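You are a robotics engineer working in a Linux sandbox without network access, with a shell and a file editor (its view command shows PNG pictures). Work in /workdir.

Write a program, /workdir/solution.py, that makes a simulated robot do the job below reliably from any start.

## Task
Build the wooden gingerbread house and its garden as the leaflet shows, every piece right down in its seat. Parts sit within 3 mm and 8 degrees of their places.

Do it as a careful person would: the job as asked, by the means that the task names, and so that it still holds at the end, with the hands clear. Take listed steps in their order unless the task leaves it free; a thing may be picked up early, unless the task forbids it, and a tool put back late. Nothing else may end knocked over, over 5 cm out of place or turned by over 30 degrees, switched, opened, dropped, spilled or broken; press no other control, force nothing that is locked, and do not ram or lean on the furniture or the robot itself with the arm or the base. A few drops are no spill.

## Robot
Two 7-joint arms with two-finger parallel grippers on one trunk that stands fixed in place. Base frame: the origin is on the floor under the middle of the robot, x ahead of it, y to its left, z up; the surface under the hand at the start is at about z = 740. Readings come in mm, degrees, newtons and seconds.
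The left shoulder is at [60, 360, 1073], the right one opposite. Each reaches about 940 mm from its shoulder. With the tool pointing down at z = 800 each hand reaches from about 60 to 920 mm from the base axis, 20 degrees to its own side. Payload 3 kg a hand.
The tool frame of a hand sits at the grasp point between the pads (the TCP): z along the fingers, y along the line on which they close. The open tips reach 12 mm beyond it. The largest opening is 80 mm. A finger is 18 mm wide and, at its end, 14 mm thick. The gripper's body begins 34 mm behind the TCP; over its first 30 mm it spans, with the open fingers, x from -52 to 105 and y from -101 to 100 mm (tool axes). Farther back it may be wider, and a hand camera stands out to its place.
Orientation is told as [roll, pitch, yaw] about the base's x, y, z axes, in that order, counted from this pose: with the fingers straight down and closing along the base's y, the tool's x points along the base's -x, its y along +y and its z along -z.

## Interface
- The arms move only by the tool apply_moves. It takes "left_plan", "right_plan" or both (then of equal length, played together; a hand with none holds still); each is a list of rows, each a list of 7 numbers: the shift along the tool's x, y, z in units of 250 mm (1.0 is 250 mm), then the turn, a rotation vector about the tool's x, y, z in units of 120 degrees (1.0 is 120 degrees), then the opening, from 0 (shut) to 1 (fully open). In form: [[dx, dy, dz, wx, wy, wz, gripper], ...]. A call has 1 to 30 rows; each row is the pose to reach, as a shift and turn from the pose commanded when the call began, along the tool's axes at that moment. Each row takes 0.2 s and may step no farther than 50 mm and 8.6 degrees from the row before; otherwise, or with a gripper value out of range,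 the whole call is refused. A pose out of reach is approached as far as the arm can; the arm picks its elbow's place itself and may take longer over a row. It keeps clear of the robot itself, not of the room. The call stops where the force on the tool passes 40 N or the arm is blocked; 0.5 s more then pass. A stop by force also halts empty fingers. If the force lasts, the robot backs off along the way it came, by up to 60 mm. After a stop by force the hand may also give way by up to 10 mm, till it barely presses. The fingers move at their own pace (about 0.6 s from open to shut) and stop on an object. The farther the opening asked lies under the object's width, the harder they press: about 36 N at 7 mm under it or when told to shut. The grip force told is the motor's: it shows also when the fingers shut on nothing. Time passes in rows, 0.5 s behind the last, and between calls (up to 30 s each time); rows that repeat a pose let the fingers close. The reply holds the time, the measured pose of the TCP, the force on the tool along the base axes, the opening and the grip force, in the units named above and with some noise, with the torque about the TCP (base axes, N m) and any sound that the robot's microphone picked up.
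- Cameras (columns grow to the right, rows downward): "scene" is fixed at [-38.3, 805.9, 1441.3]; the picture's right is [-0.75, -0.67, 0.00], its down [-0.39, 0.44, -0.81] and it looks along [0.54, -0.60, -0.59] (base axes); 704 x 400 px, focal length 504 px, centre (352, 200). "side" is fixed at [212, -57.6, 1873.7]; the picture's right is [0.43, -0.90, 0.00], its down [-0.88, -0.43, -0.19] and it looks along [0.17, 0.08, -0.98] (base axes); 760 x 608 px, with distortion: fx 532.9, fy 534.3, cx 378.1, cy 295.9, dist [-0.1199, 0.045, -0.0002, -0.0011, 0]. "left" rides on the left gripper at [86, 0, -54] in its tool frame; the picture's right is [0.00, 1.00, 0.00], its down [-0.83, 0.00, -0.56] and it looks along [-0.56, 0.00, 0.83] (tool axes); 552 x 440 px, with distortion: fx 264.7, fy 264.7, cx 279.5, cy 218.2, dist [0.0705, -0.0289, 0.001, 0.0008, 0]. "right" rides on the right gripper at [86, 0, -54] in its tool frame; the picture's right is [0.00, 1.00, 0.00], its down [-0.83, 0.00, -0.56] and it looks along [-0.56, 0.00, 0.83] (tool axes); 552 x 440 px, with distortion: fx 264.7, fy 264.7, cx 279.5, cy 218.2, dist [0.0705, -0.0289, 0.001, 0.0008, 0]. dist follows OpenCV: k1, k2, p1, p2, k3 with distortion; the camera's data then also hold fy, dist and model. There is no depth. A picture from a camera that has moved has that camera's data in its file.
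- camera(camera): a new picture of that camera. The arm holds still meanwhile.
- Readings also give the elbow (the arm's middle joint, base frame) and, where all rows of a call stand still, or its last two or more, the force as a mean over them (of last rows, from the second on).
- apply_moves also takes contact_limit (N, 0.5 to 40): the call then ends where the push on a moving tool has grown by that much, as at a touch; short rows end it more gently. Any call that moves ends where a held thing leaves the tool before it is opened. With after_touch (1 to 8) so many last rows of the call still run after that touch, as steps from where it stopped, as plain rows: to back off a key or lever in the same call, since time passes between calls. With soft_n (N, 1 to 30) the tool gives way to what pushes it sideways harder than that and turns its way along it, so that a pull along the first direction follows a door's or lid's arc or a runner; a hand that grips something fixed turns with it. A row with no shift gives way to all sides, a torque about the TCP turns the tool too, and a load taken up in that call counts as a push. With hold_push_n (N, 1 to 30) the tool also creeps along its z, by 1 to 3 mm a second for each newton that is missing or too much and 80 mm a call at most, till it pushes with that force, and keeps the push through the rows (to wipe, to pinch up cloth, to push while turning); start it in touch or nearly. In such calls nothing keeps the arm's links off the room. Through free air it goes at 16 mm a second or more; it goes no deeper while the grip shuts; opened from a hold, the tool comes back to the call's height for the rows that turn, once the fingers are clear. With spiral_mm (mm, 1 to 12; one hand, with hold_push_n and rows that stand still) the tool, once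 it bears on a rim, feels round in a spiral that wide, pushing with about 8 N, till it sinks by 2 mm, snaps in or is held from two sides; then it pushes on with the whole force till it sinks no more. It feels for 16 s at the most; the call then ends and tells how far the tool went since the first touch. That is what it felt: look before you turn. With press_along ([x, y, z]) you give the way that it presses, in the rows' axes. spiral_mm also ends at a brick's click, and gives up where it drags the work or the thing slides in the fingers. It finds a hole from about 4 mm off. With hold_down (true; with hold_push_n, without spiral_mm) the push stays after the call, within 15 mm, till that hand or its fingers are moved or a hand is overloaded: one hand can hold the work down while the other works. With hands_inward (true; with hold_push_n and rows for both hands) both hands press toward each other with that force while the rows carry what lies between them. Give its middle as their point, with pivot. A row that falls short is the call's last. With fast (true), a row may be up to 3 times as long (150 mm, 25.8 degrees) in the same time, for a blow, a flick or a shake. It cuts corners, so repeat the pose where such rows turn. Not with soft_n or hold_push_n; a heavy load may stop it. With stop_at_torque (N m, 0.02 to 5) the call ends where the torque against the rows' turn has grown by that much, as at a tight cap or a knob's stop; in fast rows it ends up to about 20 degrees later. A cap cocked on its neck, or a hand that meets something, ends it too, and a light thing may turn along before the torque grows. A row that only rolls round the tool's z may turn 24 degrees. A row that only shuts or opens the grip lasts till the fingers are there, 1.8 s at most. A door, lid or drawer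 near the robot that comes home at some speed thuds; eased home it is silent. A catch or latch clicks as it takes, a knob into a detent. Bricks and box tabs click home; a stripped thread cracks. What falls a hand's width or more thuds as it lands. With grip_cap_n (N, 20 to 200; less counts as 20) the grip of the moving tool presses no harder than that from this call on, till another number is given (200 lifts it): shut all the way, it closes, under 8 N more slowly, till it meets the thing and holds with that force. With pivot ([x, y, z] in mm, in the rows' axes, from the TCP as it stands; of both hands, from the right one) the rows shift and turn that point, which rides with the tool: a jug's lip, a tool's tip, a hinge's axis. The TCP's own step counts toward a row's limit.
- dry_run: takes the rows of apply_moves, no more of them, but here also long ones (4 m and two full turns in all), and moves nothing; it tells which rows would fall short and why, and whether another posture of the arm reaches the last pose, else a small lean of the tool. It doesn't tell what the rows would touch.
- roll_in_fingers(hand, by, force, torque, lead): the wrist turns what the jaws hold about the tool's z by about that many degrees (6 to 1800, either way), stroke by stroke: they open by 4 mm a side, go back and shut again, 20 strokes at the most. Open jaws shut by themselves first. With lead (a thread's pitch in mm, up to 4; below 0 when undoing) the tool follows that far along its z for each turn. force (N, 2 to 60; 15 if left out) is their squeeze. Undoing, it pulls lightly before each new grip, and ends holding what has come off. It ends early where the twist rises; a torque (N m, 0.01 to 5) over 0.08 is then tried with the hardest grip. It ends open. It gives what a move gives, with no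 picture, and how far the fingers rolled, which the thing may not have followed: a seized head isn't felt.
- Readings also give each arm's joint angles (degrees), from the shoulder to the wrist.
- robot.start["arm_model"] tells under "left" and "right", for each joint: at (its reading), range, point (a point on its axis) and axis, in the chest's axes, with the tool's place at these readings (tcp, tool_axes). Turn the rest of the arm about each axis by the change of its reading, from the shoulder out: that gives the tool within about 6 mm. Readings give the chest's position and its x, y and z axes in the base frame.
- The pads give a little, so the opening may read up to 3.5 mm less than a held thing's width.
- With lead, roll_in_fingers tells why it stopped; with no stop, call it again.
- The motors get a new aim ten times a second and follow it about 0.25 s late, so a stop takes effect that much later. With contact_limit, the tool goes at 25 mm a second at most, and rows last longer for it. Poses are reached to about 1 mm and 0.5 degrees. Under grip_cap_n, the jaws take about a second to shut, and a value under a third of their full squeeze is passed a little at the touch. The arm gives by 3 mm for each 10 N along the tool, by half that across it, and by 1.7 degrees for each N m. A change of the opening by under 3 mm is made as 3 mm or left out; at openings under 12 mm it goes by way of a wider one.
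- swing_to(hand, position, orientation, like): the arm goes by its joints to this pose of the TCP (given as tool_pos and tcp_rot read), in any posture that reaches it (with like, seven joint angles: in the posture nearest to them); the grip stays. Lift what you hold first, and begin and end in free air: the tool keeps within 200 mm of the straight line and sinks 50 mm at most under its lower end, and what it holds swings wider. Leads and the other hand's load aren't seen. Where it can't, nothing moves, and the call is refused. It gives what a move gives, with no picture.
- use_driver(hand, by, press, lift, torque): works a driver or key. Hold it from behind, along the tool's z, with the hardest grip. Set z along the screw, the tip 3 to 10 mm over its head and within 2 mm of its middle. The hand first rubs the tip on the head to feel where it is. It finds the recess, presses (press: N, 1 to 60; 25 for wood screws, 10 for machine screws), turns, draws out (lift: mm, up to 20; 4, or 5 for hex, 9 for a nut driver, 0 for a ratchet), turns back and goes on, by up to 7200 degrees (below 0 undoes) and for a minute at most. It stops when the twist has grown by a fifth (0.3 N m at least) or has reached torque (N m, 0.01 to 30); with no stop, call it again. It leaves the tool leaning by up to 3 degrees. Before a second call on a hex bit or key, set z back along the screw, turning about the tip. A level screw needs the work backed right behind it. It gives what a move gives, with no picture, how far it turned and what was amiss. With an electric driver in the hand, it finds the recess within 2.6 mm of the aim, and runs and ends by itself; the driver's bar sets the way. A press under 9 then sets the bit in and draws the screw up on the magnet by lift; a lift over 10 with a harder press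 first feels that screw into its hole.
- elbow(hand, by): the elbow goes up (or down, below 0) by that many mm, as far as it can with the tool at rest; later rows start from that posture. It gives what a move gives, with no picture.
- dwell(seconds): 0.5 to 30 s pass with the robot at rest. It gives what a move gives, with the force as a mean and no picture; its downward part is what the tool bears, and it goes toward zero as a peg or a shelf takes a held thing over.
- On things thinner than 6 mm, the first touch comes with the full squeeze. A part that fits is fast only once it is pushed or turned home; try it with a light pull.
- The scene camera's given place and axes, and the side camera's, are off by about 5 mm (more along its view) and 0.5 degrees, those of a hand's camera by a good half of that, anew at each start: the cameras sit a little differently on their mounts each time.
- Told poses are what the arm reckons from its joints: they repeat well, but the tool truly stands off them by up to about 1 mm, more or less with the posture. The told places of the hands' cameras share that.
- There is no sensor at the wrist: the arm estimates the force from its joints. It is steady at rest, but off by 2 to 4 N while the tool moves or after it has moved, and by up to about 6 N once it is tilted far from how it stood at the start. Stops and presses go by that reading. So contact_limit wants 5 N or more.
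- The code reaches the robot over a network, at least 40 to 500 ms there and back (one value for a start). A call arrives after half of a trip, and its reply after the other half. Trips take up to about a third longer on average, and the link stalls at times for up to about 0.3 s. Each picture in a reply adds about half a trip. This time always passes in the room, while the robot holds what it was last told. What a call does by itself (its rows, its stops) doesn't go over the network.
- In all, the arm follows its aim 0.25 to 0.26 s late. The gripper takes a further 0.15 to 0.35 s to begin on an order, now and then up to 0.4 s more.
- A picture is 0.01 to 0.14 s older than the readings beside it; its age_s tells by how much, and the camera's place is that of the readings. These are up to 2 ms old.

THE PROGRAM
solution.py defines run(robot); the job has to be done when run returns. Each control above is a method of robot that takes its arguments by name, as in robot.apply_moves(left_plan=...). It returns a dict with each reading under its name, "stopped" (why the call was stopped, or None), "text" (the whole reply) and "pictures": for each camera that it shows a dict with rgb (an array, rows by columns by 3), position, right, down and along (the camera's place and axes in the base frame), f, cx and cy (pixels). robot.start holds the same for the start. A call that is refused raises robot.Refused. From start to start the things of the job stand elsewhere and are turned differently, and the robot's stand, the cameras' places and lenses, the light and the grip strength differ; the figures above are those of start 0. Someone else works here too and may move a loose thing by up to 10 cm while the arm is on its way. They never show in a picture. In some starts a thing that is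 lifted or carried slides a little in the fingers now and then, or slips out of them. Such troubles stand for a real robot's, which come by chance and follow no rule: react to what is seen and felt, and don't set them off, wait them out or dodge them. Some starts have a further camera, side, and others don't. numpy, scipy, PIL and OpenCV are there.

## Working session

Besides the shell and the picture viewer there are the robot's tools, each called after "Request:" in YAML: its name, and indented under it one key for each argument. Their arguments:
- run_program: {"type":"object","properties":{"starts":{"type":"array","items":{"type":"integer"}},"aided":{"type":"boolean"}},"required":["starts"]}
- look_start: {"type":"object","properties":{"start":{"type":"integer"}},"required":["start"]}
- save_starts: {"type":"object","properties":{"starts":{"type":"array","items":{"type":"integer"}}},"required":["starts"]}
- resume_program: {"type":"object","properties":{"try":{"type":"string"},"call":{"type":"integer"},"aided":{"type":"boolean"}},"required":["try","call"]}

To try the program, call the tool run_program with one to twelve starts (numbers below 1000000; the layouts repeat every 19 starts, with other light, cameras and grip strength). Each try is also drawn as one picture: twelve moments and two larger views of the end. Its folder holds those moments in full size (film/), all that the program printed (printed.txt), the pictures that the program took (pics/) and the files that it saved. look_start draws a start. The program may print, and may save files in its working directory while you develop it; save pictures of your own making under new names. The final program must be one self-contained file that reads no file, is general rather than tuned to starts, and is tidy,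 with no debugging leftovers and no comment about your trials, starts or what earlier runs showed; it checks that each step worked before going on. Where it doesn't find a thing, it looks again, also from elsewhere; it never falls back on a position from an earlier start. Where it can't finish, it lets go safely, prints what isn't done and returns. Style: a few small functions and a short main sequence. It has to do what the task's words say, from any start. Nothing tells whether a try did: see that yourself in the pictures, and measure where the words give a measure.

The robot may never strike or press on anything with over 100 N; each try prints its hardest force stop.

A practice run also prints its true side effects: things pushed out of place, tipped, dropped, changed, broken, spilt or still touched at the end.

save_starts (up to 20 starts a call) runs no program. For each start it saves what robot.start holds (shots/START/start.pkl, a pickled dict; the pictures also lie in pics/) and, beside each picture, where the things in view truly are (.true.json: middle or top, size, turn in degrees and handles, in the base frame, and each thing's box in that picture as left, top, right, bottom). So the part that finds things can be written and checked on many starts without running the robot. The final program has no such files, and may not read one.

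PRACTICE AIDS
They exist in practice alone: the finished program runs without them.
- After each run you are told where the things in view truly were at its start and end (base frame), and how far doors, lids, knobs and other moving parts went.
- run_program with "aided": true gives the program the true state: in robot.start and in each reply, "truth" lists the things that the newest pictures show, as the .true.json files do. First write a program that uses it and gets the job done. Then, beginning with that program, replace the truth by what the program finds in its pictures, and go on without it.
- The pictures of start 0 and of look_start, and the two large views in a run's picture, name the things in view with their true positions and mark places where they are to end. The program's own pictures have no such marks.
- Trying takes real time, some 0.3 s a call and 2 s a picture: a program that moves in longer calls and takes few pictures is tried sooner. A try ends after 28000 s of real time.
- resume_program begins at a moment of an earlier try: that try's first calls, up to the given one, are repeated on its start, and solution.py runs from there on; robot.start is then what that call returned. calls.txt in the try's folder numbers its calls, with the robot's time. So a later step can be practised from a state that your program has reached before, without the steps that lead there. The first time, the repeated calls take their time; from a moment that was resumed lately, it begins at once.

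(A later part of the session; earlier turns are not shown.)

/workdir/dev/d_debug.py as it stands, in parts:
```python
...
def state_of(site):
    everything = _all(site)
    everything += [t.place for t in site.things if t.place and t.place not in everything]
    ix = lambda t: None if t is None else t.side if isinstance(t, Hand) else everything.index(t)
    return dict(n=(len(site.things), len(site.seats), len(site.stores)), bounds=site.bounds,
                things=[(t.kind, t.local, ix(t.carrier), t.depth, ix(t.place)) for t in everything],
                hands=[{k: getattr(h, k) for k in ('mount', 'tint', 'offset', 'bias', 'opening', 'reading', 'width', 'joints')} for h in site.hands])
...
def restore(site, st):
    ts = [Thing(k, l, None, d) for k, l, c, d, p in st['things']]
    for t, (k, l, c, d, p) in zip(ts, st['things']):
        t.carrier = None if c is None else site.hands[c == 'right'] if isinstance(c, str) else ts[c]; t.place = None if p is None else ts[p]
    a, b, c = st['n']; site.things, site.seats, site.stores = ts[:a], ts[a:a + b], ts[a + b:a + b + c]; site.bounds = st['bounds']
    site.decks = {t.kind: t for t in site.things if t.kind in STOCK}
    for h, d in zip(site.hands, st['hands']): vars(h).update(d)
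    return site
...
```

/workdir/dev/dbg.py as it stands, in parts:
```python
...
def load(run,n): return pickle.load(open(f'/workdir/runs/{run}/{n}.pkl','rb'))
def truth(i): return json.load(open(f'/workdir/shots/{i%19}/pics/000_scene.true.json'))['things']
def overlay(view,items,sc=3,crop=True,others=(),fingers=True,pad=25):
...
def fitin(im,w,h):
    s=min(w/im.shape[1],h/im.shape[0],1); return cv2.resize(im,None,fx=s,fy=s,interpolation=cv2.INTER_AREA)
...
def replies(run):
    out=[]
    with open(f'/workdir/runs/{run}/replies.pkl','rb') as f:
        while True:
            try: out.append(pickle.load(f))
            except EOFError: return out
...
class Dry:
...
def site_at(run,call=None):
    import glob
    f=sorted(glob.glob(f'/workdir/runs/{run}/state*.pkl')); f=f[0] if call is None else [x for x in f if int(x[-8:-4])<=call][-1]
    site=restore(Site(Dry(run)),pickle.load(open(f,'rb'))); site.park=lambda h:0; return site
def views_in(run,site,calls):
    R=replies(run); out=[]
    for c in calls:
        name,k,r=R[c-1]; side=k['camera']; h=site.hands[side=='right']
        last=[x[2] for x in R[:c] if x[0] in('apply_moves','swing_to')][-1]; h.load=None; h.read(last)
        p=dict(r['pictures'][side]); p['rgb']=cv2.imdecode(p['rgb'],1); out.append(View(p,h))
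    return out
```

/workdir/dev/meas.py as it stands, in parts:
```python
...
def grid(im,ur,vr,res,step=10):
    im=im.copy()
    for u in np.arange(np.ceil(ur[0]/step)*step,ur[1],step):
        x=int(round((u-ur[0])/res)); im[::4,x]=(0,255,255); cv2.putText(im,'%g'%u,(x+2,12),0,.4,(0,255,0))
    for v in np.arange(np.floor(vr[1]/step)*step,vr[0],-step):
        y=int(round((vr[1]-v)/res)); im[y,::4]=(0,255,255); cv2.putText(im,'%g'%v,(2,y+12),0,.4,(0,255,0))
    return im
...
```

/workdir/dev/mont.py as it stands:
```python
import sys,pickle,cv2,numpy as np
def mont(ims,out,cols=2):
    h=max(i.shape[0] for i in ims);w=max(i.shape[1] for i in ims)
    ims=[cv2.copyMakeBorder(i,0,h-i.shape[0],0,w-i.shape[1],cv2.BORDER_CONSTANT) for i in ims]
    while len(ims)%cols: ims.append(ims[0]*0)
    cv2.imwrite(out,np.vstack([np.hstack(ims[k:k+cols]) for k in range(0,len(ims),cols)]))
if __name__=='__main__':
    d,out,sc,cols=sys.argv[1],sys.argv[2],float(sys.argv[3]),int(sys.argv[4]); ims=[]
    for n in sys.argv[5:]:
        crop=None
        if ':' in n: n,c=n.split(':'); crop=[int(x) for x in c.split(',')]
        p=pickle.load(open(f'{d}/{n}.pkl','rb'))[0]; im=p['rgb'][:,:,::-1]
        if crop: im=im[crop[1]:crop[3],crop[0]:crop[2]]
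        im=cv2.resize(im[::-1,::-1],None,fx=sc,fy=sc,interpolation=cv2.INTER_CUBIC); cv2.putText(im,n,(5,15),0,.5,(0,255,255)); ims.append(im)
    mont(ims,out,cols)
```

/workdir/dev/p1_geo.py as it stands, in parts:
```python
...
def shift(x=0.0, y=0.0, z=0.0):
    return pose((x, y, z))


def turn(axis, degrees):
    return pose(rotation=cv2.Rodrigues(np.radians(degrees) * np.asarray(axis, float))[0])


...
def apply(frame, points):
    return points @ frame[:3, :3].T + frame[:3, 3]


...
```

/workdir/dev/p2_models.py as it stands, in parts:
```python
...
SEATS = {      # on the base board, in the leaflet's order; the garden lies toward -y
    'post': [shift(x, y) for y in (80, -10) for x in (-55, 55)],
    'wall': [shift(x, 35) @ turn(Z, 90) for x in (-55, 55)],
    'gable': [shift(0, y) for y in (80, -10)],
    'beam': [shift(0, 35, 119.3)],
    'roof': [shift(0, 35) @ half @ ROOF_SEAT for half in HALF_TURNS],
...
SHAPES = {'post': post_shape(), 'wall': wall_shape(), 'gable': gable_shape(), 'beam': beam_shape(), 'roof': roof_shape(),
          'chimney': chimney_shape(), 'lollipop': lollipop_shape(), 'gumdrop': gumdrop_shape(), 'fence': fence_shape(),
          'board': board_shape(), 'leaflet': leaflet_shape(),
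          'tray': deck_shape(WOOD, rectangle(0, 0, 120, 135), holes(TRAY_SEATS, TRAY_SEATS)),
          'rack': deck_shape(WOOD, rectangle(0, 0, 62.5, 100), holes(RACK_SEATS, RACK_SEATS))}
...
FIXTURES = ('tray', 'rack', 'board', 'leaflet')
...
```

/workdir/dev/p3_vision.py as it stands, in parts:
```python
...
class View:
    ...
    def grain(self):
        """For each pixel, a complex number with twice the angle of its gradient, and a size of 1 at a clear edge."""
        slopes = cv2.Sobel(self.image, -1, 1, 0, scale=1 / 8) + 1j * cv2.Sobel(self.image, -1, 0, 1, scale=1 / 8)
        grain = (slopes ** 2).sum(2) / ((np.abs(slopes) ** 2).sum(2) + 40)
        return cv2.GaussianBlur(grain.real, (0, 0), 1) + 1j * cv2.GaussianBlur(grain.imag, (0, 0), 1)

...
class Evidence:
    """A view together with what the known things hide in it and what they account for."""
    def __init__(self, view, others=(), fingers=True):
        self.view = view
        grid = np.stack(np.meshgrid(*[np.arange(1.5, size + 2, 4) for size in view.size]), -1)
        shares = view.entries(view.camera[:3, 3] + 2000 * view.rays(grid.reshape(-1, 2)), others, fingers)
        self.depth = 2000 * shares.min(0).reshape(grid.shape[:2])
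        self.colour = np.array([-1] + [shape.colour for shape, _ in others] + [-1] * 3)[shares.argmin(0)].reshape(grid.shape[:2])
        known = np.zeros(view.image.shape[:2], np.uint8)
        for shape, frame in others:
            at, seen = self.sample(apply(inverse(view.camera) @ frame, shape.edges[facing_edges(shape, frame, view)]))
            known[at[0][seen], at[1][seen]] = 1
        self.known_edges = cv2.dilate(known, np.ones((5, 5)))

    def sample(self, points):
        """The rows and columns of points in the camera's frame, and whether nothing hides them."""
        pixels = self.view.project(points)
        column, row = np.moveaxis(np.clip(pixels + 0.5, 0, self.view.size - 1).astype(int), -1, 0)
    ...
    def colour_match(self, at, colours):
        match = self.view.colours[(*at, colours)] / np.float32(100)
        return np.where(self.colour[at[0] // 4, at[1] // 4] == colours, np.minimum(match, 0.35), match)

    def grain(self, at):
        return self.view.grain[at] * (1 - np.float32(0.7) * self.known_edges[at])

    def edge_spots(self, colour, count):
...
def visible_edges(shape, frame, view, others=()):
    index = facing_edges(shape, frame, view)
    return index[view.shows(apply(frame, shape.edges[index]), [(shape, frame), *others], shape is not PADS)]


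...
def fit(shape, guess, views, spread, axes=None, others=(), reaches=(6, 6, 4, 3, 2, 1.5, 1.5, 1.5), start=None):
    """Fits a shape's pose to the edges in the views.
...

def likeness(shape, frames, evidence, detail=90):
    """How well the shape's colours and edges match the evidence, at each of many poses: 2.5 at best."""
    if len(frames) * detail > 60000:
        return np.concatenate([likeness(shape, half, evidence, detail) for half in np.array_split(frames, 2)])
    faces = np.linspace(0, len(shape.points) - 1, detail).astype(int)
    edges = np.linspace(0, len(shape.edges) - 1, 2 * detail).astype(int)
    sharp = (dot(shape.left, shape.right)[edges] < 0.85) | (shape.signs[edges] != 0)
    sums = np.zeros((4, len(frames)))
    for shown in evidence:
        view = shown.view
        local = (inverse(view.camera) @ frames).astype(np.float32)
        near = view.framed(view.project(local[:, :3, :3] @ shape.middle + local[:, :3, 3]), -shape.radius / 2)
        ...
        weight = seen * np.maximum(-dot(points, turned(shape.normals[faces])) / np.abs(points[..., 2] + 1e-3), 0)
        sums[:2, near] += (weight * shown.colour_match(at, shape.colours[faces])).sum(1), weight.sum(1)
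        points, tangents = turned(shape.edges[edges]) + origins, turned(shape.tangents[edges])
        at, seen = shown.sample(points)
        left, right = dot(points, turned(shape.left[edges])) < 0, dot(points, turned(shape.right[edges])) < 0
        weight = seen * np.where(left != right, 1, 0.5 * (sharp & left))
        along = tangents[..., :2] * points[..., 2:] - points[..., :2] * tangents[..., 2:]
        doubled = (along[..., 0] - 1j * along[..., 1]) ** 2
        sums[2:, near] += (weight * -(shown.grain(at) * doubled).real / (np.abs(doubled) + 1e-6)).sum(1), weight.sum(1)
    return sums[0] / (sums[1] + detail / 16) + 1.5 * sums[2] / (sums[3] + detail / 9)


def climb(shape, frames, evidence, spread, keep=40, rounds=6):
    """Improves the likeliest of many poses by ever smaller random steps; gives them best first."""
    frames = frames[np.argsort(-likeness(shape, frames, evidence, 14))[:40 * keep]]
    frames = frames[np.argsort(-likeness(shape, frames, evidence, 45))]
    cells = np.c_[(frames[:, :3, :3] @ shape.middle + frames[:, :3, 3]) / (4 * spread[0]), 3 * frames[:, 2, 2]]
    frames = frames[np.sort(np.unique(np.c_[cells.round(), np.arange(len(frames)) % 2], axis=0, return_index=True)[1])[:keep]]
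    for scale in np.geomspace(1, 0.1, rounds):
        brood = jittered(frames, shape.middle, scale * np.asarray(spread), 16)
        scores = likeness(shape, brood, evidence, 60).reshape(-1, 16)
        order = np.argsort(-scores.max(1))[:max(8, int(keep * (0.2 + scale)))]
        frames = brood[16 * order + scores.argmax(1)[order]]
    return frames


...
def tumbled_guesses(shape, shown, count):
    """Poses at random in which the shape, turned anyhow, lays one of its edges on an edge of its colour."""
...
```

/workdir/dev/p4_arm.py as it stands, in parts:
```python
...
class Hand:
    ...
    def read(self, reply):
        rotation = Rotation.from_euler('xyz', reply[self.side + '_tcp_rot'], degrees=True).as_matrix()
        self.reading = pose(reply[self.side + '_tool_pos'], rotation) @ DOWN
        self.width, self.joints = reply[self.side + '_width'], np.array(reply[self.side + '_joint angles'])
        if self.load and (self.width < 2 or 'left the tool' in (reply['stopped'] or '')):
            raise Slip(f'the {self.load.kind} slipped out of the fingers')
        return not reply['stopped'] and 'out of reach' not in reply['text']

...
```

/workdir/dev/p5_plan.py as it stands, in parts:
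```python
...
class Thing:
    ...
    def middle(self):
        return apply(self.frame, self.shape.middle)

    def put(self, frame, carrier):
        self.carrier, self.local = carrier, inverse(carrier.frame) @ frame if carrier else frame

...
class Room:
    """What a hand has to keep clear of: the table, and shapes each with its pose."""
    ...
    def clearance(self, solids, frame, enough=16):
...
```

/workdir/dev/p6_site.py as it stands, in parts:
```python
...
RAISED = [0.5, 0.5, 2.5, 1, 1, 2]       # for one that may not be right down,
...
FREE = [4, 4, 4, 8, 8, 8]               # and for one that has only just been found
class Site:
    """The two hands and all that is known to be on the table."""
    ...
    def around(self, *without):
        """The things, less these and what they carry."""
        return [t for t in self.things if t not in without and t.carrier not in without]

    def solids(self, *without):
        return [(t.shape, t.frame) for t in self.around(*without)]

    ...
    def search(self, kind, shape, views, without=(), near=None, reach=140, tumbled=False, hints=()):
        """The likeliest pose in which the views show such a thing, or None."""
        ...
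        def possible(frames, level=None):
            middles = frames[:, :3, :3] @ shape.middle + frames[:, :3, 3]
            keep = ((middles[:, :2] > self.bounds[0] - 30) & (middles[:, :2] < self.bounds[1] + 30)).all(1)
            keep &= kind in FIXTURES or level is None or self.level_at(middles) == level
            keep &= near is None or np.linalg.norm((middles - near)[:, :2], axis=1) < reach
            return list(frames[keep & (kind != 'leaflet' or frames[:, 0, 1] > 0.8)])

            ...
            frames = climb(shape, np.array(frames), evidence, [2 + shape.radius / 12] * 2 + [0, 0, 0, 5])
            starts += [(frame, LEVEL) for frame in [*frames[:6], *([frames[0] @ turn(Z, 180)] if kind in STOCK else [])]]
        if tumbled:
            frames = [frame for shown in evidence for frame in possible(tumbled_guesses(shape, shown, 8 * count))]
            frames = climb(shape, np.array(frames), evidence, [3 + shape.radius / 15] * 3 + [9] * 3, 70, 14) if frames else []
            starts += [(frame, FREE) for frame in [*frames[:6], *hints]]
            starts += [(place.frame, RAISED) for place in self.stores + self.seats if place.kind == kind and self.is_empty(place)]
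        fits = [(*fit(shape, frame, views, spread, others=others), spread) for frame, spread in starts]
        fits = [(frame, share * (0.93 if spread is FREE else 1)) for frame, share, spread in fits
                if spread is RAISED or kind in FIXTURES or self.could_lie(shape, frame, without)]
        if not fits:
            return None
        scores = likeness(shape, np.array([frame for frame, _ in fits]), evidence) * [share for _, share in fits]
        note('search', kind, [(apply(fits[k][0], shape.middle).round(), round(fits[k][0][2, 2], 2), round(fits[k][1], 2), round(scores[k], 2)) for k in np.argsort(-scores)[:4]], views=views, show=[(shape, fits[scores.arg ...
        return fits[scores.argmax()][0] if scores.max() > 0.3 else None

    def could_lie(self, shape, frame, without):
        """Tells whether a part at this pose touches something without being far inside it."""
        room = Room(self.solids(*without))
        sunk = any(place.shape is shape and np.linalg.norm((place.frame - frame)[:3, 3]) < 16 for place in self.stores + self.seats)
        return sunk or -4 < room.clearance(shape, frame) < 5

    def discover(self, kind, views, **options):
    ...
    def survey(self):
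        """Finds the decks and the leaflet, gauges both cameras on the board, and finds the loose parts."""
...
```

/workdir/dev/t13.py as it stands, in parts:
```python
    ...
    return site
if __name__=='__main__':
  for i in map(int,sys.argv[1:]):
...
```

```bash
cd /workdir/dev; cat > t20.py <<'E'
import dbg
from dbg import *
import resource
def offline_site(run):
    site=Site(Dry(run)); site.park=lambda h:0
    R=replies(run); cams=[n for n,(name,k,r) in enumerate(R,1) if name=='camera']
    batches=[]
    for c in cams[:24]:
        s=R[c-1][1]['camera']
        if not batches or batches[-1][0]!=s or (len(batches)==2 and len(batches[-1][1])==5): batches.append((s,[]))
        batches[-1][1].append(c)
    batches=batches[:4]; batches[3]=(batches[3][0],batches[3][1][:len(batches[3][1])][:6])
    it=iter(batches)
    def nxt(hand,*a):
        s,calls=next(it); assert s==hand.side
        vs=views_in(run,site,calls,R); return [v for v in vs if v.width>79]
    site.overview=nxt; site.circle_views=nxt
    return site
if __name__=='__main__':
  for run in sys.argv[1:]:
    i=int(run.split('start')[1]); site=offline_site(run); t=time.time(); log=[]
    dbg.note=lambda *a,**k: log.append(a)
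    site.survey(); tt=truth(i)
    print(run,round(time.time()-t),'s',resource.getrusage(0).ru_maxrss//1000,'MB lost',[t.kind for t in site.lost])
    print('  ',' | '.join(f"{a[1][:4]} {a[2][0][0][:2].astype(int)} z{a[2][0][1]:.1f} {a[2][0][2]:.2f} {a[2][0][3]:.2f}" for a in log if a[0]=='search'))
    print('   T',[(x['name'][-4:],x['centre'][:2]) for x in [tt[0]]+tt[9:13]+tt[15:16]])
E
python - <<'E'
s=open('/workdir/dev/dbg.py').read()
s=s.replace("def views_in(run,site,calls):\n    R=replies(run); out=[]","def views_in(run,site,calls,R=None):\n    R=R or replies(run); out=[]")
open('/workdir/dev/dbg.py','w').write(s)
E
export OMP_NUM_THREADS=1; (python t20.py 009_start3 009_start5 007_start0 > /tmp/a.txt 2>&1 &  python t20.py 009_start4 009_start6 009_start1 > /tmp/b.txt 2>&1; wait); cat /tmp/a.txt /tmp/b.txt
```

```text
009_start3 69 s 309 MB lost []
   tray [ 626 -367] z1.0 0.83 0.86 | rack [670 248] z1.0 0.76 0.62 | boar [628 -69] z1.0 0.75 1.44 | leaf [ 941 -185] z1.0 0.73 1.14 | roof [490 140] z1.0 0.90 1.19 | roof [471 303] z1.0 0.91 1.17 | beam [454 -22] z1.0 0.93 1.78 | chim [ 748 -520] z0.1 0.84 0.65 | gumd [ 767 -121] z1.0 0.80 0.97 | gumd [ 443 -302] z1.0 0.82 0.92 | gumd [ 621 -227] z1.0 0.79 0.83 | gumd [ 788 -316] z1.0 0.73 0.66
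   T [('oard', [628.0, -70.0]), ('beam', [455.0, -23.0]), ('anel', [490.0, 138.0]), ('anel', [472.0, 301.0]), ('mney', [747.0, -522.0]), ('drop', [621.0, -229.0])]
009_start5 82 s 327 MB lost []
   tray [ 443 -154] z1.0 0.67 0.64 | rack [564 396] z1.0 0.83 0.73 | boar [525 134] z1.0 0.62 1.12 | leaf [800 185] z1.0 0.69 1.07 | roof [313 303] z1.0 0.87 1.20 | roof [442 617] z1.0 0.92 1.20 | beam [286 156] z1.0 0.91 1.60 | chim [ 449 -367] z1.0 0.76 0.64 | gumd [320  47] z1.0 0.83 0.99 | gumd [515  -6] z-0.0 0.80 0.98 | gumd [ 370 -321] z1.0 0.73 0.81 | gumd [617 -79] z1.0 0.71 0.77
   T [('oard', [525.0, 136.0]), ('beam', [285.0, 155.0]), ('anel', [313.0, 303.0]), ('anel', [442.0, 617.0]), ('mney', [448.0, -367.0]), ('drop', [617.0, -79.0])]
007_start0 79 s 363 MB lost []
   tray [ 512 -214] z1.0 0.65 0.64 | rack [607 344] z1.0 0.73 0.60 | boar [540  79] z1.0 0.79 1.57 | leaf [852  82] z1.0 0.72 1.13 | roof [403 339] z1.0 0.84 1.09 | roof [576 556] z1.0 0.90 1.01 | beam [363 146] z1.0 0.92 1.70 | chim [ 357 -199] z1.0 0.80 0.78 | gumd [ 696 -228] z1.0 0.76 0.81 | gumd [ 488 -396] z1.0 0.75 0.82 | gumd [ 680 -123] z1.0 0.72 0.75 | gumd [ 468 -355] z1.0 0.74 0.79
   T [('oard', [541.0, 78.0]), ('beam', [362.0, 146.0]), ('anel', [403.0, 339.0]), ('anel', [576.0, 555.0]), ('mney', [356.0, -199.0]), ('drop', [695.0, -229.0])]
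009_start4 69 s 316 MB lost []
   tray [ 630 -199] z1.0 0.77 0.82 | rack [702 374] z1.0 0.75 0.53 | boar [644  85] z1.0 0.75 1.50 | leaf [978 104] z1.0 0.67 1.11 | roof [485 337] z1.0 0.70 0.86 | roof [507 482] z1.0 0.68 0.82 | beam [476 116] z1.0 0.90 1.59 | chim [ 548 -376] z1.0 0.80 0.78 | gumd [437 -37] z1.0 0.86 1.06 | gumd [ 449 -237] z1.0 0.81 0.95 | gumd [ 628 -401] z1.0 0.80 0.89 | gumd [ 835 -230] z-0.0 0.78 0.72
   T [('oard', [643.0, 85.0]), ('beam', [477.0, 116.0]), ('anel', [485.0, 338.0]), ('anel', [508.0, 482.0]), ('mney', [548.0, -375.0]), ('drop', [628.0, -401.0])]
009_start6 77 s 372 MB lost []
   tray [ 513 -366] z1.0 0.83 0.87 | rack [588 179] z1.0 0.72 0.57 | boar [535 -93] z1.0 0.94 1.94 | leaf [856 -27] z1.0 0.83 1.20 | roof [377 140] z1.0 0.92 1.32 | roof [519 386] z1.0 0.92 1.14 | beam [ 379 -166] z1.0 0.96 1.83 | chim [707 -87] z1.0 0.80 0.61 | gumd [385 -42] z1.0 0.86 1.17 | gumd [ 427 -517] z1.0 0.80 0.97 | gumd [ 469 -526] z1.0 0.79 0.83 | gumd [ 721 -345] z1.0 0.76 0.76
   T [('oard', [535.0, -92.0]), ('beam', [378.0, -166.0]), ('anel', [376.0, 140.0]), ('anel', [518.0, 386.0]), ('mney', [706.0, -87.0]), ('drop', [469.0, -526.0])]
009_start1 70 s 372 MB lost []
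   tray [ 563 -274] z1.0 0.81 0.85 | rack [690 344] z1.0 0.79 0.74 | boar [673  50] z1.0 0.86 1.74 | leaf [979  17] z1.0 0.65 0.95 | roof [468 280] z1.0 0.90 1.14 | roof [485 441] z1.0 0.90 1.10 | beam [470  15] z1.0 0.90 1.63 | chim [427 -24] z1.0 0.82 0.75 | gumd [430 142] z1.0 0.86 0.96 | gumd [525 -89] z1.0 0.82 1.00 | gumd [ 453 -116] z1.0 0.82 0.97 | gumd [ 861 -261] z1.0 0.79 0.78
   T [('oard', [673.0, 49.0]), ('beam', [471.0, 16.0]), ('anel', [469.0, 281.0]), ('anel', [486.0, 442.0]), ('mney', [428.0, -23.0]), ('drop', [430.0, 143.0])]
```

```bash
cd /workdir/dev; cat > t21.py <<'E'
from t20 import *
import cProfile,pstats
run=sys.argv[1]; site=offline_site(run); keep=[]
ov=site.overview
def rec(*a):
    v=ov(*a); keep.extend(v); return v
site.overview=site.circle_views=rec
p=cProfile.Profile(); p.runcall(site.survey)
if len(sys.argv)>2: pstats.Stats(p).sort_stats('cumtime').print_stats(22)
dbg.VERBOSE=True
for kind in SEATS:
    t=time.time(); site.search(kind,SHAPES[kind],keep[:10],tumbled=True); print(round(time.time()-t))
E
export OMP_NUM_THREADS=1; (python t21.py 009_start3 p > /tmp/a.txt 2>&1 &  python t21.py 009_start6 > /tmp/b.txt 2>&1; wait); cat /tmp/a.txt /tmp/b.txt | sed 's/np.float..//g; s/array//g' | cut -c1-170
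```

```text
         9047391 function calls (9016154 primitive calls) in 75.375 seconds

   Ordered by: cumulative time
   List reduced from 349 to 22 due to restriction <22>

   ncalls  tottime  percall  cumtime  percall filename:lineno(function)
        1    0.001    0.001   75.375   75.375 /workdir/dev/p6_site.py:172(survey)
       12    0.039    0.003   71.524    5.960 /workdir/dev/p6_site.py:85(search)
        8    0.001    0.000   56.493    7.062 /workdir/dev/p6_site.py:123(discover)
  264/124    7.987    0.030   36.373    0.293 /workdir/dev/p3_vision.py:212(likeness)
       14    0.013    0.001   36.329    2.595 /workdir/dev/p3_vision.py:243(climb)
       78    0.170    0.002   24.210    0.310 /workdir/dev/p3_vision.py:178(fit)
     4272    0.496    0.000   19.796    0.005 /workdir/dev/p3_vision.py:63(entries)
    83290    7.780    0.000   16.102    0.000 /workdir/dev/p1_geo.py:119(entry)
     9812    3.240    0.000   15.923    0.002 /workdir/dev/p3_vision.py:93(sample)
        4    0.001    0.000   15.066    3.767 /workdir/dev/p6_site.py:187(add_fixture)
     4070    0.094    0.000   15.009    0.004 /workdir/dev/p3_vision.py:129(visible_edges)
     4070    0.097    0.000   13.914    0.003 /workdir/dev/p3_vision.py:71(shows)
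   253254   10.001    0.000   10.001    0.000 {method 'reduce' of 'numpy.ufunc' objects}
     6240    0.348    0.000    9.584    0.002 /workdir/dev/p3_vision.py:163(edge_equations)
      202    0.126    0.001    8.683    0.043 /workdir/dev/p3_vision.py:81(__init__)
     6240    2.586    0.000    8.554    0.001 /workdir/dev/p3_vision.py:134(match_edges)
    29518    6.215    0.000    7.659    0.000 /workdir/dev/p3_vision.py:39(project)
    17038    1.194    0.000    5.440    0.000 /workdir/dev/p3_vision.py:60(framed)
   219842    0.541    0.000    5.194    0.000 /workdir/dev/p1_geo.py:68(dot)
   219842    4.361    0.000    4.361    0.000 {built-in method numpy._core._multi_umath.c_einsum}


search post [(([861., 542., 750.]), (-0.0), (0.28), (0.25)), (([861., 542., 750.]), (0.0), (0.28), (0.25)), (([909., 533., 775.]), (0.86), (0.25), (0.22)), (([876., 541.,
6
search wall [(([688., 242., 839.]), (0.98), (0.29), (0.11)), (([689., 262., 856.]), (-0.54), (0.33), (0.09)), (([689., 242., 830.]), (0.99), (0.27), (0.08)), (([ 885., -2
8
search gable [(([ 893., -262.,  828.]), (-0.68), (0.48), (0.22)), (([ 901., -241.,  838.]), (0.72), (0.38), (0.11)), (([ 909., -292.,  743.]), (-0.0), (0.52), (0.01)), ((
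8
search beam [(([894., 530., 794.]), (-0.28), (0.42), (0.49)), (([859., 545., 747.]), (-0.0), (0.34), (0.36)), (([843., 539., 753.]), (-1.0), (0.35), (0.35)), (([857., 539
5
search roof [(([ 895., -309.,  779.]), (-0.81), (0.69), (0.42)), (([490., 139., 757.]), (1.0), (0.86), (0.41)), (([ 898., -322.,  756.]), (-0.95), (0.61), (0.32)), (([ 90
9
search chimney [(([ 878., -199.,  751.]), (0.07), (0.6), (0.29)), (([ 878., -198.,  751.]), (0.07), (0.58), (0.28)), (([ 871., -276.,  751.]), (0.07), (0.41), (0.23)), ((
8
search lollipop [(([ 874., -276.,  786.]), (-0.17), (0.62), (0.48)), (([ 881., -175.,  760.]), (-0.08), (0.63), (0.46)), (([ 882., -174.,  761.]), (-0.08), (0.71), (0.44)
7
search gumdrop [(([ 443., -302.,  756.]), (1.0), (0.81), (0.36)), (([ 443., -302.,  756.]), (1.0), (0.8), (0.35)), (([ 443., -302.,  756.]), (1.0), (0.79), (0.35)), (([ 4
6
search fence [(([ 865., -313.,  743.]), (0.0), 0.0, (-0.0)), (([ 881., -240.,  743.]), (0.0), 0.0, (-0.0)), (([ 888., -136.,  743.]), (0.0), 0.0, (-0.0)), (([ 879., -198.
5
search post [(([ 991., -408.,  763.]), (0.48), (0.57), (0.71)), (([ 991., -422.,  763.]), (-0.18), (0.49), (0.48)), (([1010., -436.,  750.]), (-0.0), (0.3), (0.32)), (([1
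6
search wall [(([662., 207., 801.]), (-0.82), (0.23), (0.05)), (([817., -54., 743.]), (0.0), 0.0, (-0.0)), (([818.,  14., 743.]), (0.0), 0.0, (-0.0)), (([817.,  10., 743.]
9
search gable [(([882., -55., 819.]), (0.29), (0.59), (0.04)), (([ 824., -144.,  743.]), (0.0), 0.0, (-0.0)), (([847., -56., 743.]), (0.0), 0.0, (0.0)), (([ 850., -128.,  
9
search beam [(([807., 543., 747.]), (-0.0), (0.4), (0.43)), (([820., 543., 747.]), (-0.0), (0.38), (0.41)), (([807., 537., 753.]), (-1.0), (0.4), (0.4)), (([828., 543., 7
6
search roof [(([377., 140., 756.]), (1.0), (0.93), (0.51)), (([377., 140., 756.]), (1.0), (0.93), (0.49)), (([836., -72., 775.]), (-0.84), (0.64), (0.42)), (([850., -80.,
9
search chimney [(([ 799., -121.,  770.]), (0.87), (0.69), (0.37)), (([795., -44., 751.]), (0.07), (0.62), (0.34)), (([ 792., -222.,  757.]), (0.68), (0.58), (0.31)), (([ 
7
search lollipop [(([ 791., -224.,  800.]), (0.78), (0.71), (0.68)), (([ 797., -126.,  785.]), (0.33), (0.61), (0.53)), (([ 796., -130.,  786.]), (0.37), (0.57), (0.52)), 
6
search gumdrop [(([ 428., -518.,  756.]), (1.0), (0.79), (0.39)), (([ 428., -518.,  756.]), (1.0), (0.79), (0.38)), (([ 469., -526.,  756.]), (1.0), (0.78), (0.37)), (([ 
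6
search fence [(([ 813., -214.,  743.]), (-0.0), (0.6), (0.03)), (([804.,  25., 743.]), (0.0), 0.0, (0.0)), (([807.,  36., 743.]), (0.0), 0.0, (0.0)), (([805.,  37., 743.]
5
```

```bash
cd /workdir/dev; python - <<'E'
s=open('p3_vision.py').read()
s=s.replace('''        self.colour = np.array([-1] + [shape.colour for shape, _ in others] + [-1] * 3)[shares.argmin(0)].reshape(grid.shape[:2])
        known = np.zeros(view.image.shape[:2], np.uint8)
''','''        nearest = shares.argmin(0).reshape(grid.shape[:2])
        self.colour = np.array([-1] + [shape.colour for shape, _ in others] + [-1] * 3)[nearest]
        self.printed = np.isin(nearest, [k for k, (shape, _) in enumerate(others, 1) if shape is SHAPES['leaflet']])
        known = np.kron(self.printed, np.ones((4, 4), np.uint8))[:view.size[1], :view.size[0]].copy()
''')
s=s.replace('''        return np.where(self.colour[at[0] // 4, at[1] // 4] == colours, np.minimum(match, 0.35), match)
''','''        coarse = at[0] // 4, at[1] // 4
        return np.where((self.colour[coarse] == colours) | self.printed[coarse], np.minimum(match, 0.3), match)
''')
open('p3_vision.py','w').write(s)
s=open('p6_site.py').read()
s=s.replace('''        fits = [(frame, share * (0.93 if spread is FREE else 1)) for frame, share, spread in fits
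                if spread is RAISED or kind in FIXTURES or self.could_lie(shape, frame, without)]
''','''        fits = [(frame, share * (0.93 if spread is FREE else 1)) for frame, share, spread in fits
                if kind in FIXTURES or share > 0.45 and self.could_lie(shape, frame, without)]
''')
s=s.replace('''        room = Room(self.solids(*without))
        sunk = any(place.shape is shape and np.linalg.norm((place.frame - frame)[:3, 3]) < 16 for place in self.stores + self.seats)
        return sunk or -4 < room.clearance(shape, frame) < 5
''','''        if any(t.shape is shape and np.linalg.norm(t.middle - apply(frame, shape.middle)) < 10 for t in self.around(*without)):
            return False
        sunk = any(place.shape is shape and np.linalg.norm((place.frame - frame)[:3, 3]) < 16 for place in self.stores + self.seats)
        return sunk or -4 < Room(self.solids(*without)).clearance(shape, frame) < 5
''')
s=s.replace("if scores.max() > 0.3 else None","if scores.max() > (0.3 if kind in FIXTURES else 0.42) else None")
s=s.replace("self.bounds[0] - 30) & (middles[:, :2] < self.bounds[1] + 30)","self.bounds[0] - 10) & (middles[:, :2] < self.bounds[1] + 10)")
open('p6_site.py','w').write(s)
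E
cat > t22.py <<'E'
from t20 import *
def test(site,run,a,b,kind,tag):
    R=replies(run); calls=[n for n in range(a,b+1) if R[n-1][0]=='camera']
    vs=views_in(run,site,calls,R); del R
    dbg.VERBOSE=True; t=time.time()
    for rep in range(2): f=site.search(kind,SHAPES[kind],vs,tumbled=True)
    print(tag,len(vs),round(time.time()-t))
    if f is not None:
        o=site.solids(); vs.sort(key=lambda v:-len(visible_edges(SHAPES[kind],f,v,o)))
        return [fitin(overlay(v,[(SHAPES[kind],f)],others=o),330,330) for v in vs[:3]]
    return []
def drop(site,kind,near):
    p=min((t for t in site.things if t.kind==kind and t.place not in site.seats),key=lambda t:np.linalg.norm(t.middle[:2]-near)); site.things.remove(p)
ims=[]
if sys.argv[1]=='a':
    s=site_at('009_start4',371); drop(s,'chimney',(0,0)); ims+=test(s,'009_start4',371,382,'chimney','chim')
    s=site_at('009_start4',467); print([(t.kind,t.middle.round()) for t in s.things if t.kind=='gumdrop']); ims+=test(s,'009_start4',467,475,'gumdrop','gum in seat')
    s=site_at('009_start6',417); print([(t.kind,t.middle.round()) for t in s.things if t.kind=='gumdrop']); ims+=test(s,'009_start6',417,429,'gumdrop','gum')
else:
    s=offline_site('007_start0'); s.survey(); drop(s,'wall',(534,326))
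    for p,seat in zip([t for t in s.things if t.kind=='post'],s.seats): p.put(seat.frame,seat.carrier); p.place=seat
    ims+=test(s,'007_start0',198,210,'wall','wall')
mont(ims,f'/tmp/m{sys.argv[1]}.png',3)
E
export OMP_NUM_THREADS=1; (python t22.py a > /tmp/a.txt 2>&1 &  python t22.py b > /tmp/b.txt 2>&1; wait); cat /tmp/a.txt /tmp/b.txt | sed 's/np.float..//g; s/array//g' | cut -c1-210
```

```text
search chimney [(([ 682., -157.,  769.]), (0.07), (0.81), (0.86)), (([ 682., -157.,  769.]), (0.07), (0.81), (0.85)), (([ 682., -157.,  769.]), (0.07), (0.8), (0.85)), (([ 682., -157.,  769.]), (0.07), (0.8), (
search chimney [(([ 682., -157.,  769.]), (0.07), (0.81), (0.86)), (([ 682., -157.,  769.]), (0.07), (0.81), (0.86)), (([ 682., -157.,  769.]), (0.07), (0.8), (0.85)), (([ 682., -157.,  769.]), (0.07), (0.8), (
chim 5 9
[('gumdrop', ([437., -37., 756.])), ('gumdrop', ([ 449., -237.,  756.])), ('gumdrop', ([ 628., -401.,  756.])), ('gumdrop', ([ 833., -236.,  749.]))]
search gumdrop [(([594., 111., 763.]), (1.0), (0.84), (0.83)), (([596., 108., 752.]), (0.72), (0.56), (0.73)), (([594., 111., 760.]), (0.97), (0.64), (0.69)), (([598., 111., 754.]), (0.57), (0.58), (0.65))]
search gumdrop [(([594., 111., 763.]), (1.0), (0.84), (0.83))]
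gum in seat 2 3
[('gumdrop', ([385., -42., 756.])), ('gumdrop', ([ 427., -518.,  756.])), ('gumdrop', ([ 469., -526.,  756.])), ('gumdrop', ([ 721., -345.,  756.]))]
search gumdrop [(([475., -59., 767.]), (-0.0), (0.88), (1.02)), (([475., -59., 767.]), (-0.0), (0.88), (1.02)), (([475., -59., 767.]), (-0.0), (0.88), (1.02)), (([475., -59., 767.]), (-0.0), (0.86), (0.99))]
search gumdrop [(([475., -59., 767.]), (-0.0), (0.87), (1.01)), (([475., -59., 767.]), (-0.0), (0.86), (0.99)), (([475., -59., 767.]), (-0.0), (0.86), (0.99)), (([475., -59., 767.]), (-0.0), (0.86), (0.98))]
gum 3 5
search wall [(([573., 136., 801.]), (1.0), (0.91), (0.69)), (([604., 355., 792.]), (-0.8), (0.72), (0.53)), (([604., 355., 792.]), (-0.8), (0.72), (0.52))]
search wall [(([573., 136., 801.]), (1.0), (0.91), (0.69))]
wall 7 19
```

```bash
cd /workdir/dev; python -c "
import cv2,numpy as np
a=cv2.imread('/tmp/ma.png');b=cv2.imread('/tmp/mb.png');w=max(a.shape[1],b.shape[1])
p=lambda i:np.pad(i,((0,0),(0,w-i.shape[1]),(0,0)))
cv2.imwrite('/tmp/m.png',np.vstack([p(a),p(b)]))"; grep -n "wall\|TROUBLE" ../runs/007_start0/log.txt | cut -c1-150 | head -30
```

```text
80:287s c155 p42 LEG wall left 6.3 [-26.   0.  81.   0. -35.   0.] True 
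82:300s c159 p43 refit wall [ 0.36 -0.13 -0.04 -0.09 -0.2  -0.07] 0.84  #57
84:301s c161 p44 refit wall [ 0.22  0.12 -0.16  0.11 -0.17 -0.06] 0.84  #59
85:306s c164 p44 gripped wall 5.5 [ 0.22  0.04 -0.04 -0.09  0.11  0.09] 
86:314s c168 p45 load wall [ 0.05 -0.11  0.09  0.11 -0.05 -0.16] 0.79 [ 0.37 -0.1   0.11  0.08  0.62 -0.14] 0.82  #60
88:316s c170 p46 load wall [ 0.12 -0.   -0.03 -0.    0.12  0.  ] 0.81 [ 0.25 -0.    0.05 -0.04  0.73  0.03] 0.85  #62
90:321s c175 p46 poised wall [-0.45  0.62 73.69  0.15  0.18 -0.12] 
91:328s c178 p46 pushed wall True [-0.08  0.61 -0.29  0.15 -0.32 -0.02] 
93:333s c182 p47 refit wall [ 0.25 -0.02 -0.5  -0.23 -0.15  0.07] 0.82  #65
94:333s c182 p47 left wall 0.82 [ 0.25 -0.02 -0.5  -0.23 -0.15  0.07] 
96:333s c184 p47 LEG wall left 6.2 [-26.   0.  81.   0. -35.   0.] True 
98:340s c186 p48 refit wall [-0.01 -0.03 -0.02 -0.08  0.07  0.03] 0.85  #67
100:341s c188 p49 refit wall [ 0.46  0.02 -0.16  0.02 -0.27 -0.15] 0.85  #69
101:346s c191 p49 gripped wall 5.5 [-0.06  0.19  0.06  0.36  0.31 -0.07] 
103:350s c194 p49 TROUBLE the wall slipped out of the fingers 
104:375s c206 p54 search wall [(array([618., 358., 761.]), -0.0, 0.29, 0.24), (array([618., 358., 761.]), -0.0, 0.29, 0.24), (array([664., 353., 761.]
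105:413s c227 p64 search wall [(array([613., 363., 761.]), -0.0, 0.29, 0.23), (array([613., 363., 761.]), 0.0, 0.29, 0.24), (array([617., 359., 761.])
106:413s c227 p64 TROUBLE no grip brings the wall to its place 
107:413s c227 p64 TROUBLE no grip brings the wall to its place 
108:413s c227 p64 TROUBLE no grip brings the wall to its place 
109:413s c227 p64 TROUBLE no grip brings the wall to its place 
110:413s c227 p64 TROUBLE no grip brings the wall to its place 
111:413s c227 p64 TROUBLE no grip brings the wall to its place 
112:413s c227 p64 TROUBLE no grip brings the wall to its place 
113:413s c227 p64 TROUBLE no grip brings the wall to its place 
114:413s c227 p64 TROUBLE no grip brings the wall to its place 
115:413s c227 p64 TROUBLE no grip brings the wall to its place 
116:413s c227 p64 TROUBLE no grip brings the wall to its place 
117:430s c228 p64 END cpu 233.72 wall 585.27 
```

View /tmp/m.png

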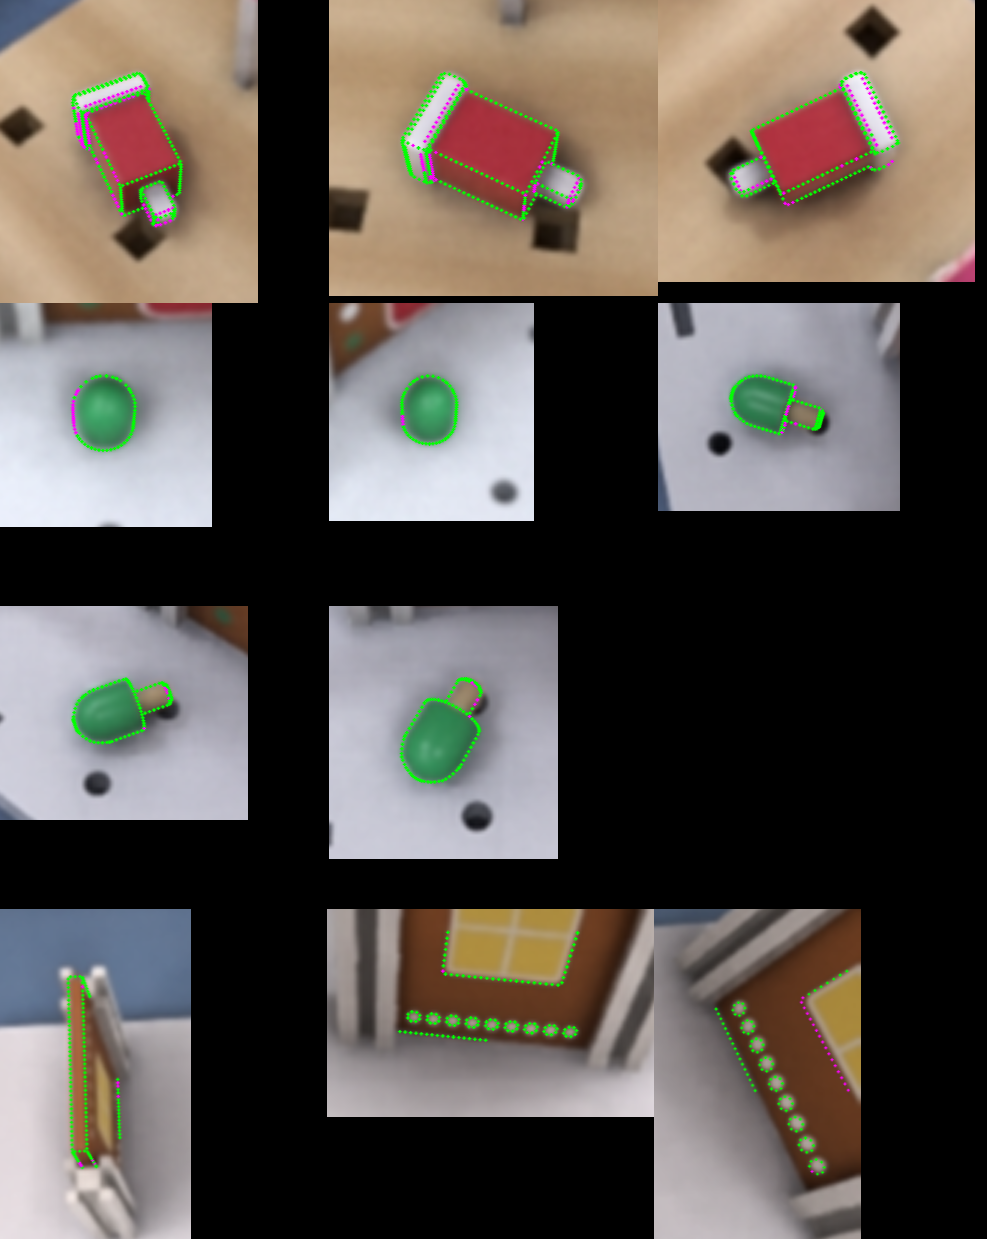

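```bash
cd /workdir/dev; cat > t23.py <<'E'
from t20 import *
import os
if not os.path.exists('/tmp/s7.pkl'):
    s=offline_site('007_start0'); s.survey()
    ws=[t for t in s.things if t.kind=='wall']; s.things.remove(ws[1])
    for p,seat in zip([t for t in s.things if t.kind=='post']+ws[:1],s.seats): p.put(seat.frame,seat.carrier); p.place=seat
    pickle.dump(state_of(s),open('/tmp/s7.pkl','wb'))
s=restore(Site(Dry('007_start0')),pickle.load(open('/tmp/s7.pkl','rb')))
R=replies('007_start0'); vs=views_in('007_start0',s,[n for n in range(198,207) if R[n-1][0]=='camera'],R); del R
dbg.VERBOSE=True
if __name__=='__main__':
  for rep in range(6):
    t=time.time(); f=s.search('wall',SHAPES['wall'],vs,tumbled=True); print(round(time.time()-t))
    if f is not None: g=f
  o=s.solids(); mont([fitin(overlay(v,[(SHAPES['wall'],g)],others=o,pad=50),400,400) for v in vs],'/tmp/m.png',3)
  for h in (g,g@shift(z=86)@turn(Y,180)):
    h,sh=fit(SHAPES['wall'],h,vs,FREE,others=o); print(h[2,2],sh,likeness(SHAPES['wall'],h[None],[Evidence(v,o) for v in vs],400))
E
OMP_NUM_THREADS=1 python t23.py 2>&1 | sed 's/np.float..//g; s/array//g' | cut -c1-210
```

```text
search wall [(([604., 355., 792.]), (-0.8), (0.75), (0.58)), (([635., 372., 814.]), (-0.57), (0.54), (0.33))]
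6
6
search wall [(([604., 355., 792.]), (-0.8), (0.75), (0.58)), (([617., 354., 743.]), (-0.2), (0.53), (0.22))]
6
search wall [(([604., 355., 793.]), (0.8), (0.83), (0.69))]
6
search wall [(([646., 374., 811.]), (-0.8), (0.46), (0.36))]
6
search wall [(([604., 355., 793.]), (0.8), (0.83), (0.75))]
6
0.7967322454595148 0.89315885 [0.82]
-0.7987047765345809 0.80436176 [0.74]
```

View /tmp/m.png

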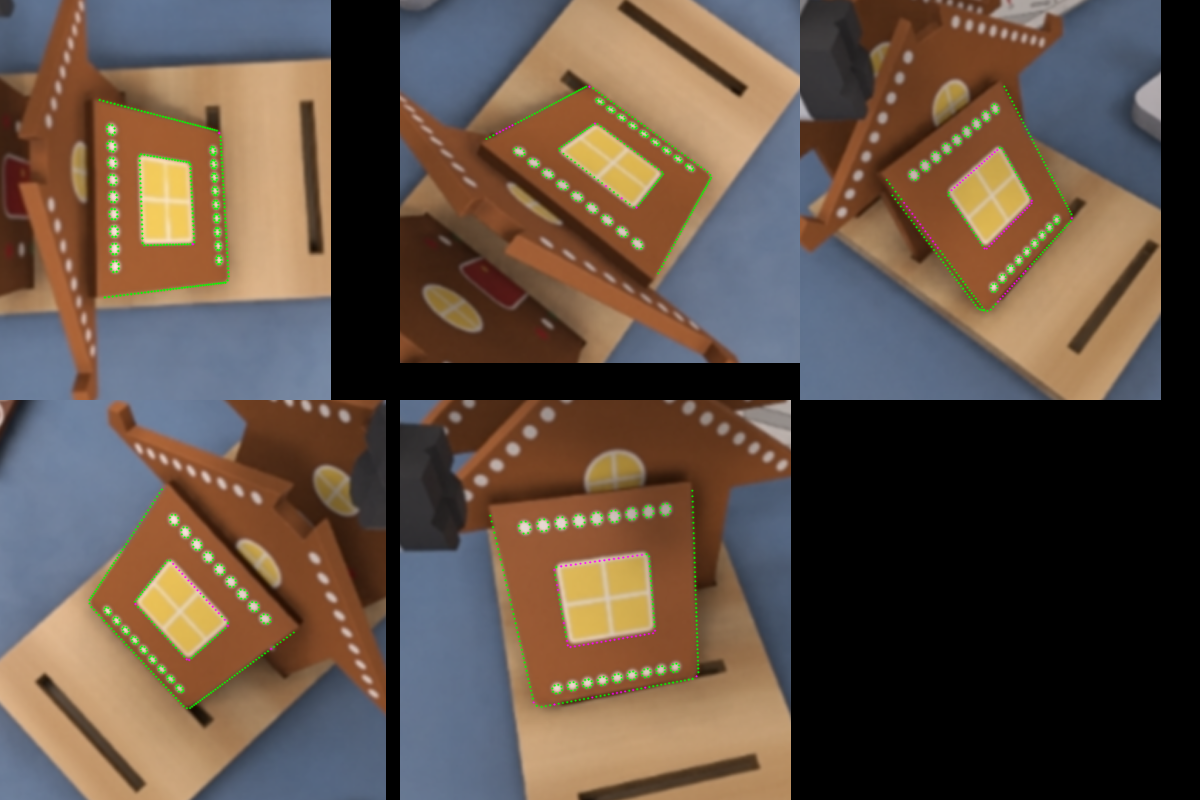

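```bash
cd /workdir/dev; cat > t24.py <<'E'
from t23 import *
shape=SHAPES['wall']; o=s.solids(); ev=[Evidence(v,o) for v in vs]; true=np.array([604,355,793])
def trial(count,keep,rounds,spread):
    fr=np.concatenate([tumbled_guesses(shape,e,count) for e in ev]); fr=climb(shape,fr,ev,spread,keep,rounds)
    d=np.linalg.norm(fr[:8,:3,:3]@shape.middle+fr[:8,:3,3]-true,axis=1); return ((d<5)&(np.abs(np.abs(fr[:8,2,2])-.8)<.1)).any()
for cfg in eval(sys.argv[1]):
    t=time.time(); print(cfg,sum(trial(*cfg) for _ in range(10)),round((time.time()-t)/10,1),flush=True)
E
export OMP_NUM_THREADS=1; (python t24.py "[(9000,70,14,[7]*3+[9]*3),(27000,70,14,[7]*3+[9]*3),(9000,200,14,[7]*3+[9]*3)]" > /tmp/a.txt 2>&1 &  python t24.py "[(9000,70,30,[7]*3+[9]*3),(9000,70,20,[10]*3+[15]*3),(18000,140,22,[7]*3+[11]*3)]" > /tmp/b.txt 2>&1; wait); cat /tmp/a.txt /tmp/b.txt
```

```text
(9000, 70, 14, [7, 7, 7, 9, 9, 9]) 5 3.9
(27000, 70, 14, [7, 7, 7, 9, 9, 9]) 8 7.6
(9000, 200, 14, [7, 7, 7, 9, 9, 9]) 8 7.2
(9000, 70, 30, [7, 7, 7, 9, 9, 9]) 3 5.2
(9000, 70, 20, [10, 10, 10, 15, 15, 15]) 8 4.1
(18000, 140, 22, [7, 7, 7, 11, 11, 11]) 4 9.0
```

```bash
cd /workdir/dev; python - <<'E'
s=open('p3_vision.py').read()
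s=s.replace('''        self.known_edges = cv2.dilate(known, np.ones((5, 5)))
''','''        self.known_edges = cv2.dilate(known, np.ones((5, 5)))
        fresh = view.grain * (1 - np.float32(0.85) * self.known_edges)
        real, imaginary = (cv2.GaussianBlur(half, (0, 0), 4)[2::4, 2::4] for half in (fresh.real, fresh.imag))
        self.haze = (real + 1j * imaginary) / (np.hypot(real, imaginary) + 0.15)
''')
s=s.replace('''    def grain(self, at):
        return self.view.grain[at] * (1 - np.float32(0.7) * self.known_edges[at])
''','''    def grain(self, at, rough):
        if rough:
            return self.haze[at[0] // 4, at[1] // 4]
        return self.view.grain[at] * (1 - np.float32(0.7) * self.known_edges[at])
''')
s=s.replace("def likeness(shape, frames, evidence, detail=90):","def likeness(shape, frames, evidence, detail=90, rough=False):")
s=s.replace("likeness(shape, half, evidence, detail) for","likeness(shape, half, evidence, detail, rough) for")
s=s.replace("shown.grain(at) * doubled","shown.grain(at, rough) * doubled")
s=s.replace("likeness(shape, frames, evidence, 14))","likeness(shape, frames, evidence, 14, spread[0] > 3))")
s=s.replace("likeness(shape, frames, evidence, 45))","likeness(shape, frames, evidence, 45, spread[0] > 3))")
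s=s.replace("likeness(shape, brood, evidence, 60)","likeness(shape, brood, evidence, 60, scale * spread[0] > 2)")
open('p3_vision.py','w').write(s)
E
export OMP_NUM_THREADS=1; (python t24.py "[(9000,70,14,[7]*3+[9]*3),(27000,70,14,[7]*3+[9]*3),(9000,200,14,[7]*3+[9]*3)]" > /tmp/a.txt 2>&1 &  python t24.py "[(3000,70,14,[7]*3+[9]*3),(9000,70,20,[10]*3+[15]*3),(18000,140,22,[7]*3+[11]*3)]" > /tmp/b.txt 2>&1; wait); cat /tmp/a.txt /tmp/b.txt
```

```text
(9000, 70, 14, [7, 7, 7, 9, 9, 9]) 0 3.7
(27000, 70, 14, [7, 7, 7, 9, 9, 9]) 3 7.0
(9000, 200, 14, [7, 7, 7, 9, 9, 9]) 6 6.3
(3000, 70, 14, [7, 7, 7, 9, 9, 9]) 5 2.3
(9000, 70, 20, [10, 10, 10, 15, 15, 15]) 2 4.5
(18000, 140, 22, [7, 7, 7, 11, 11, 11]) 3 8.7
```

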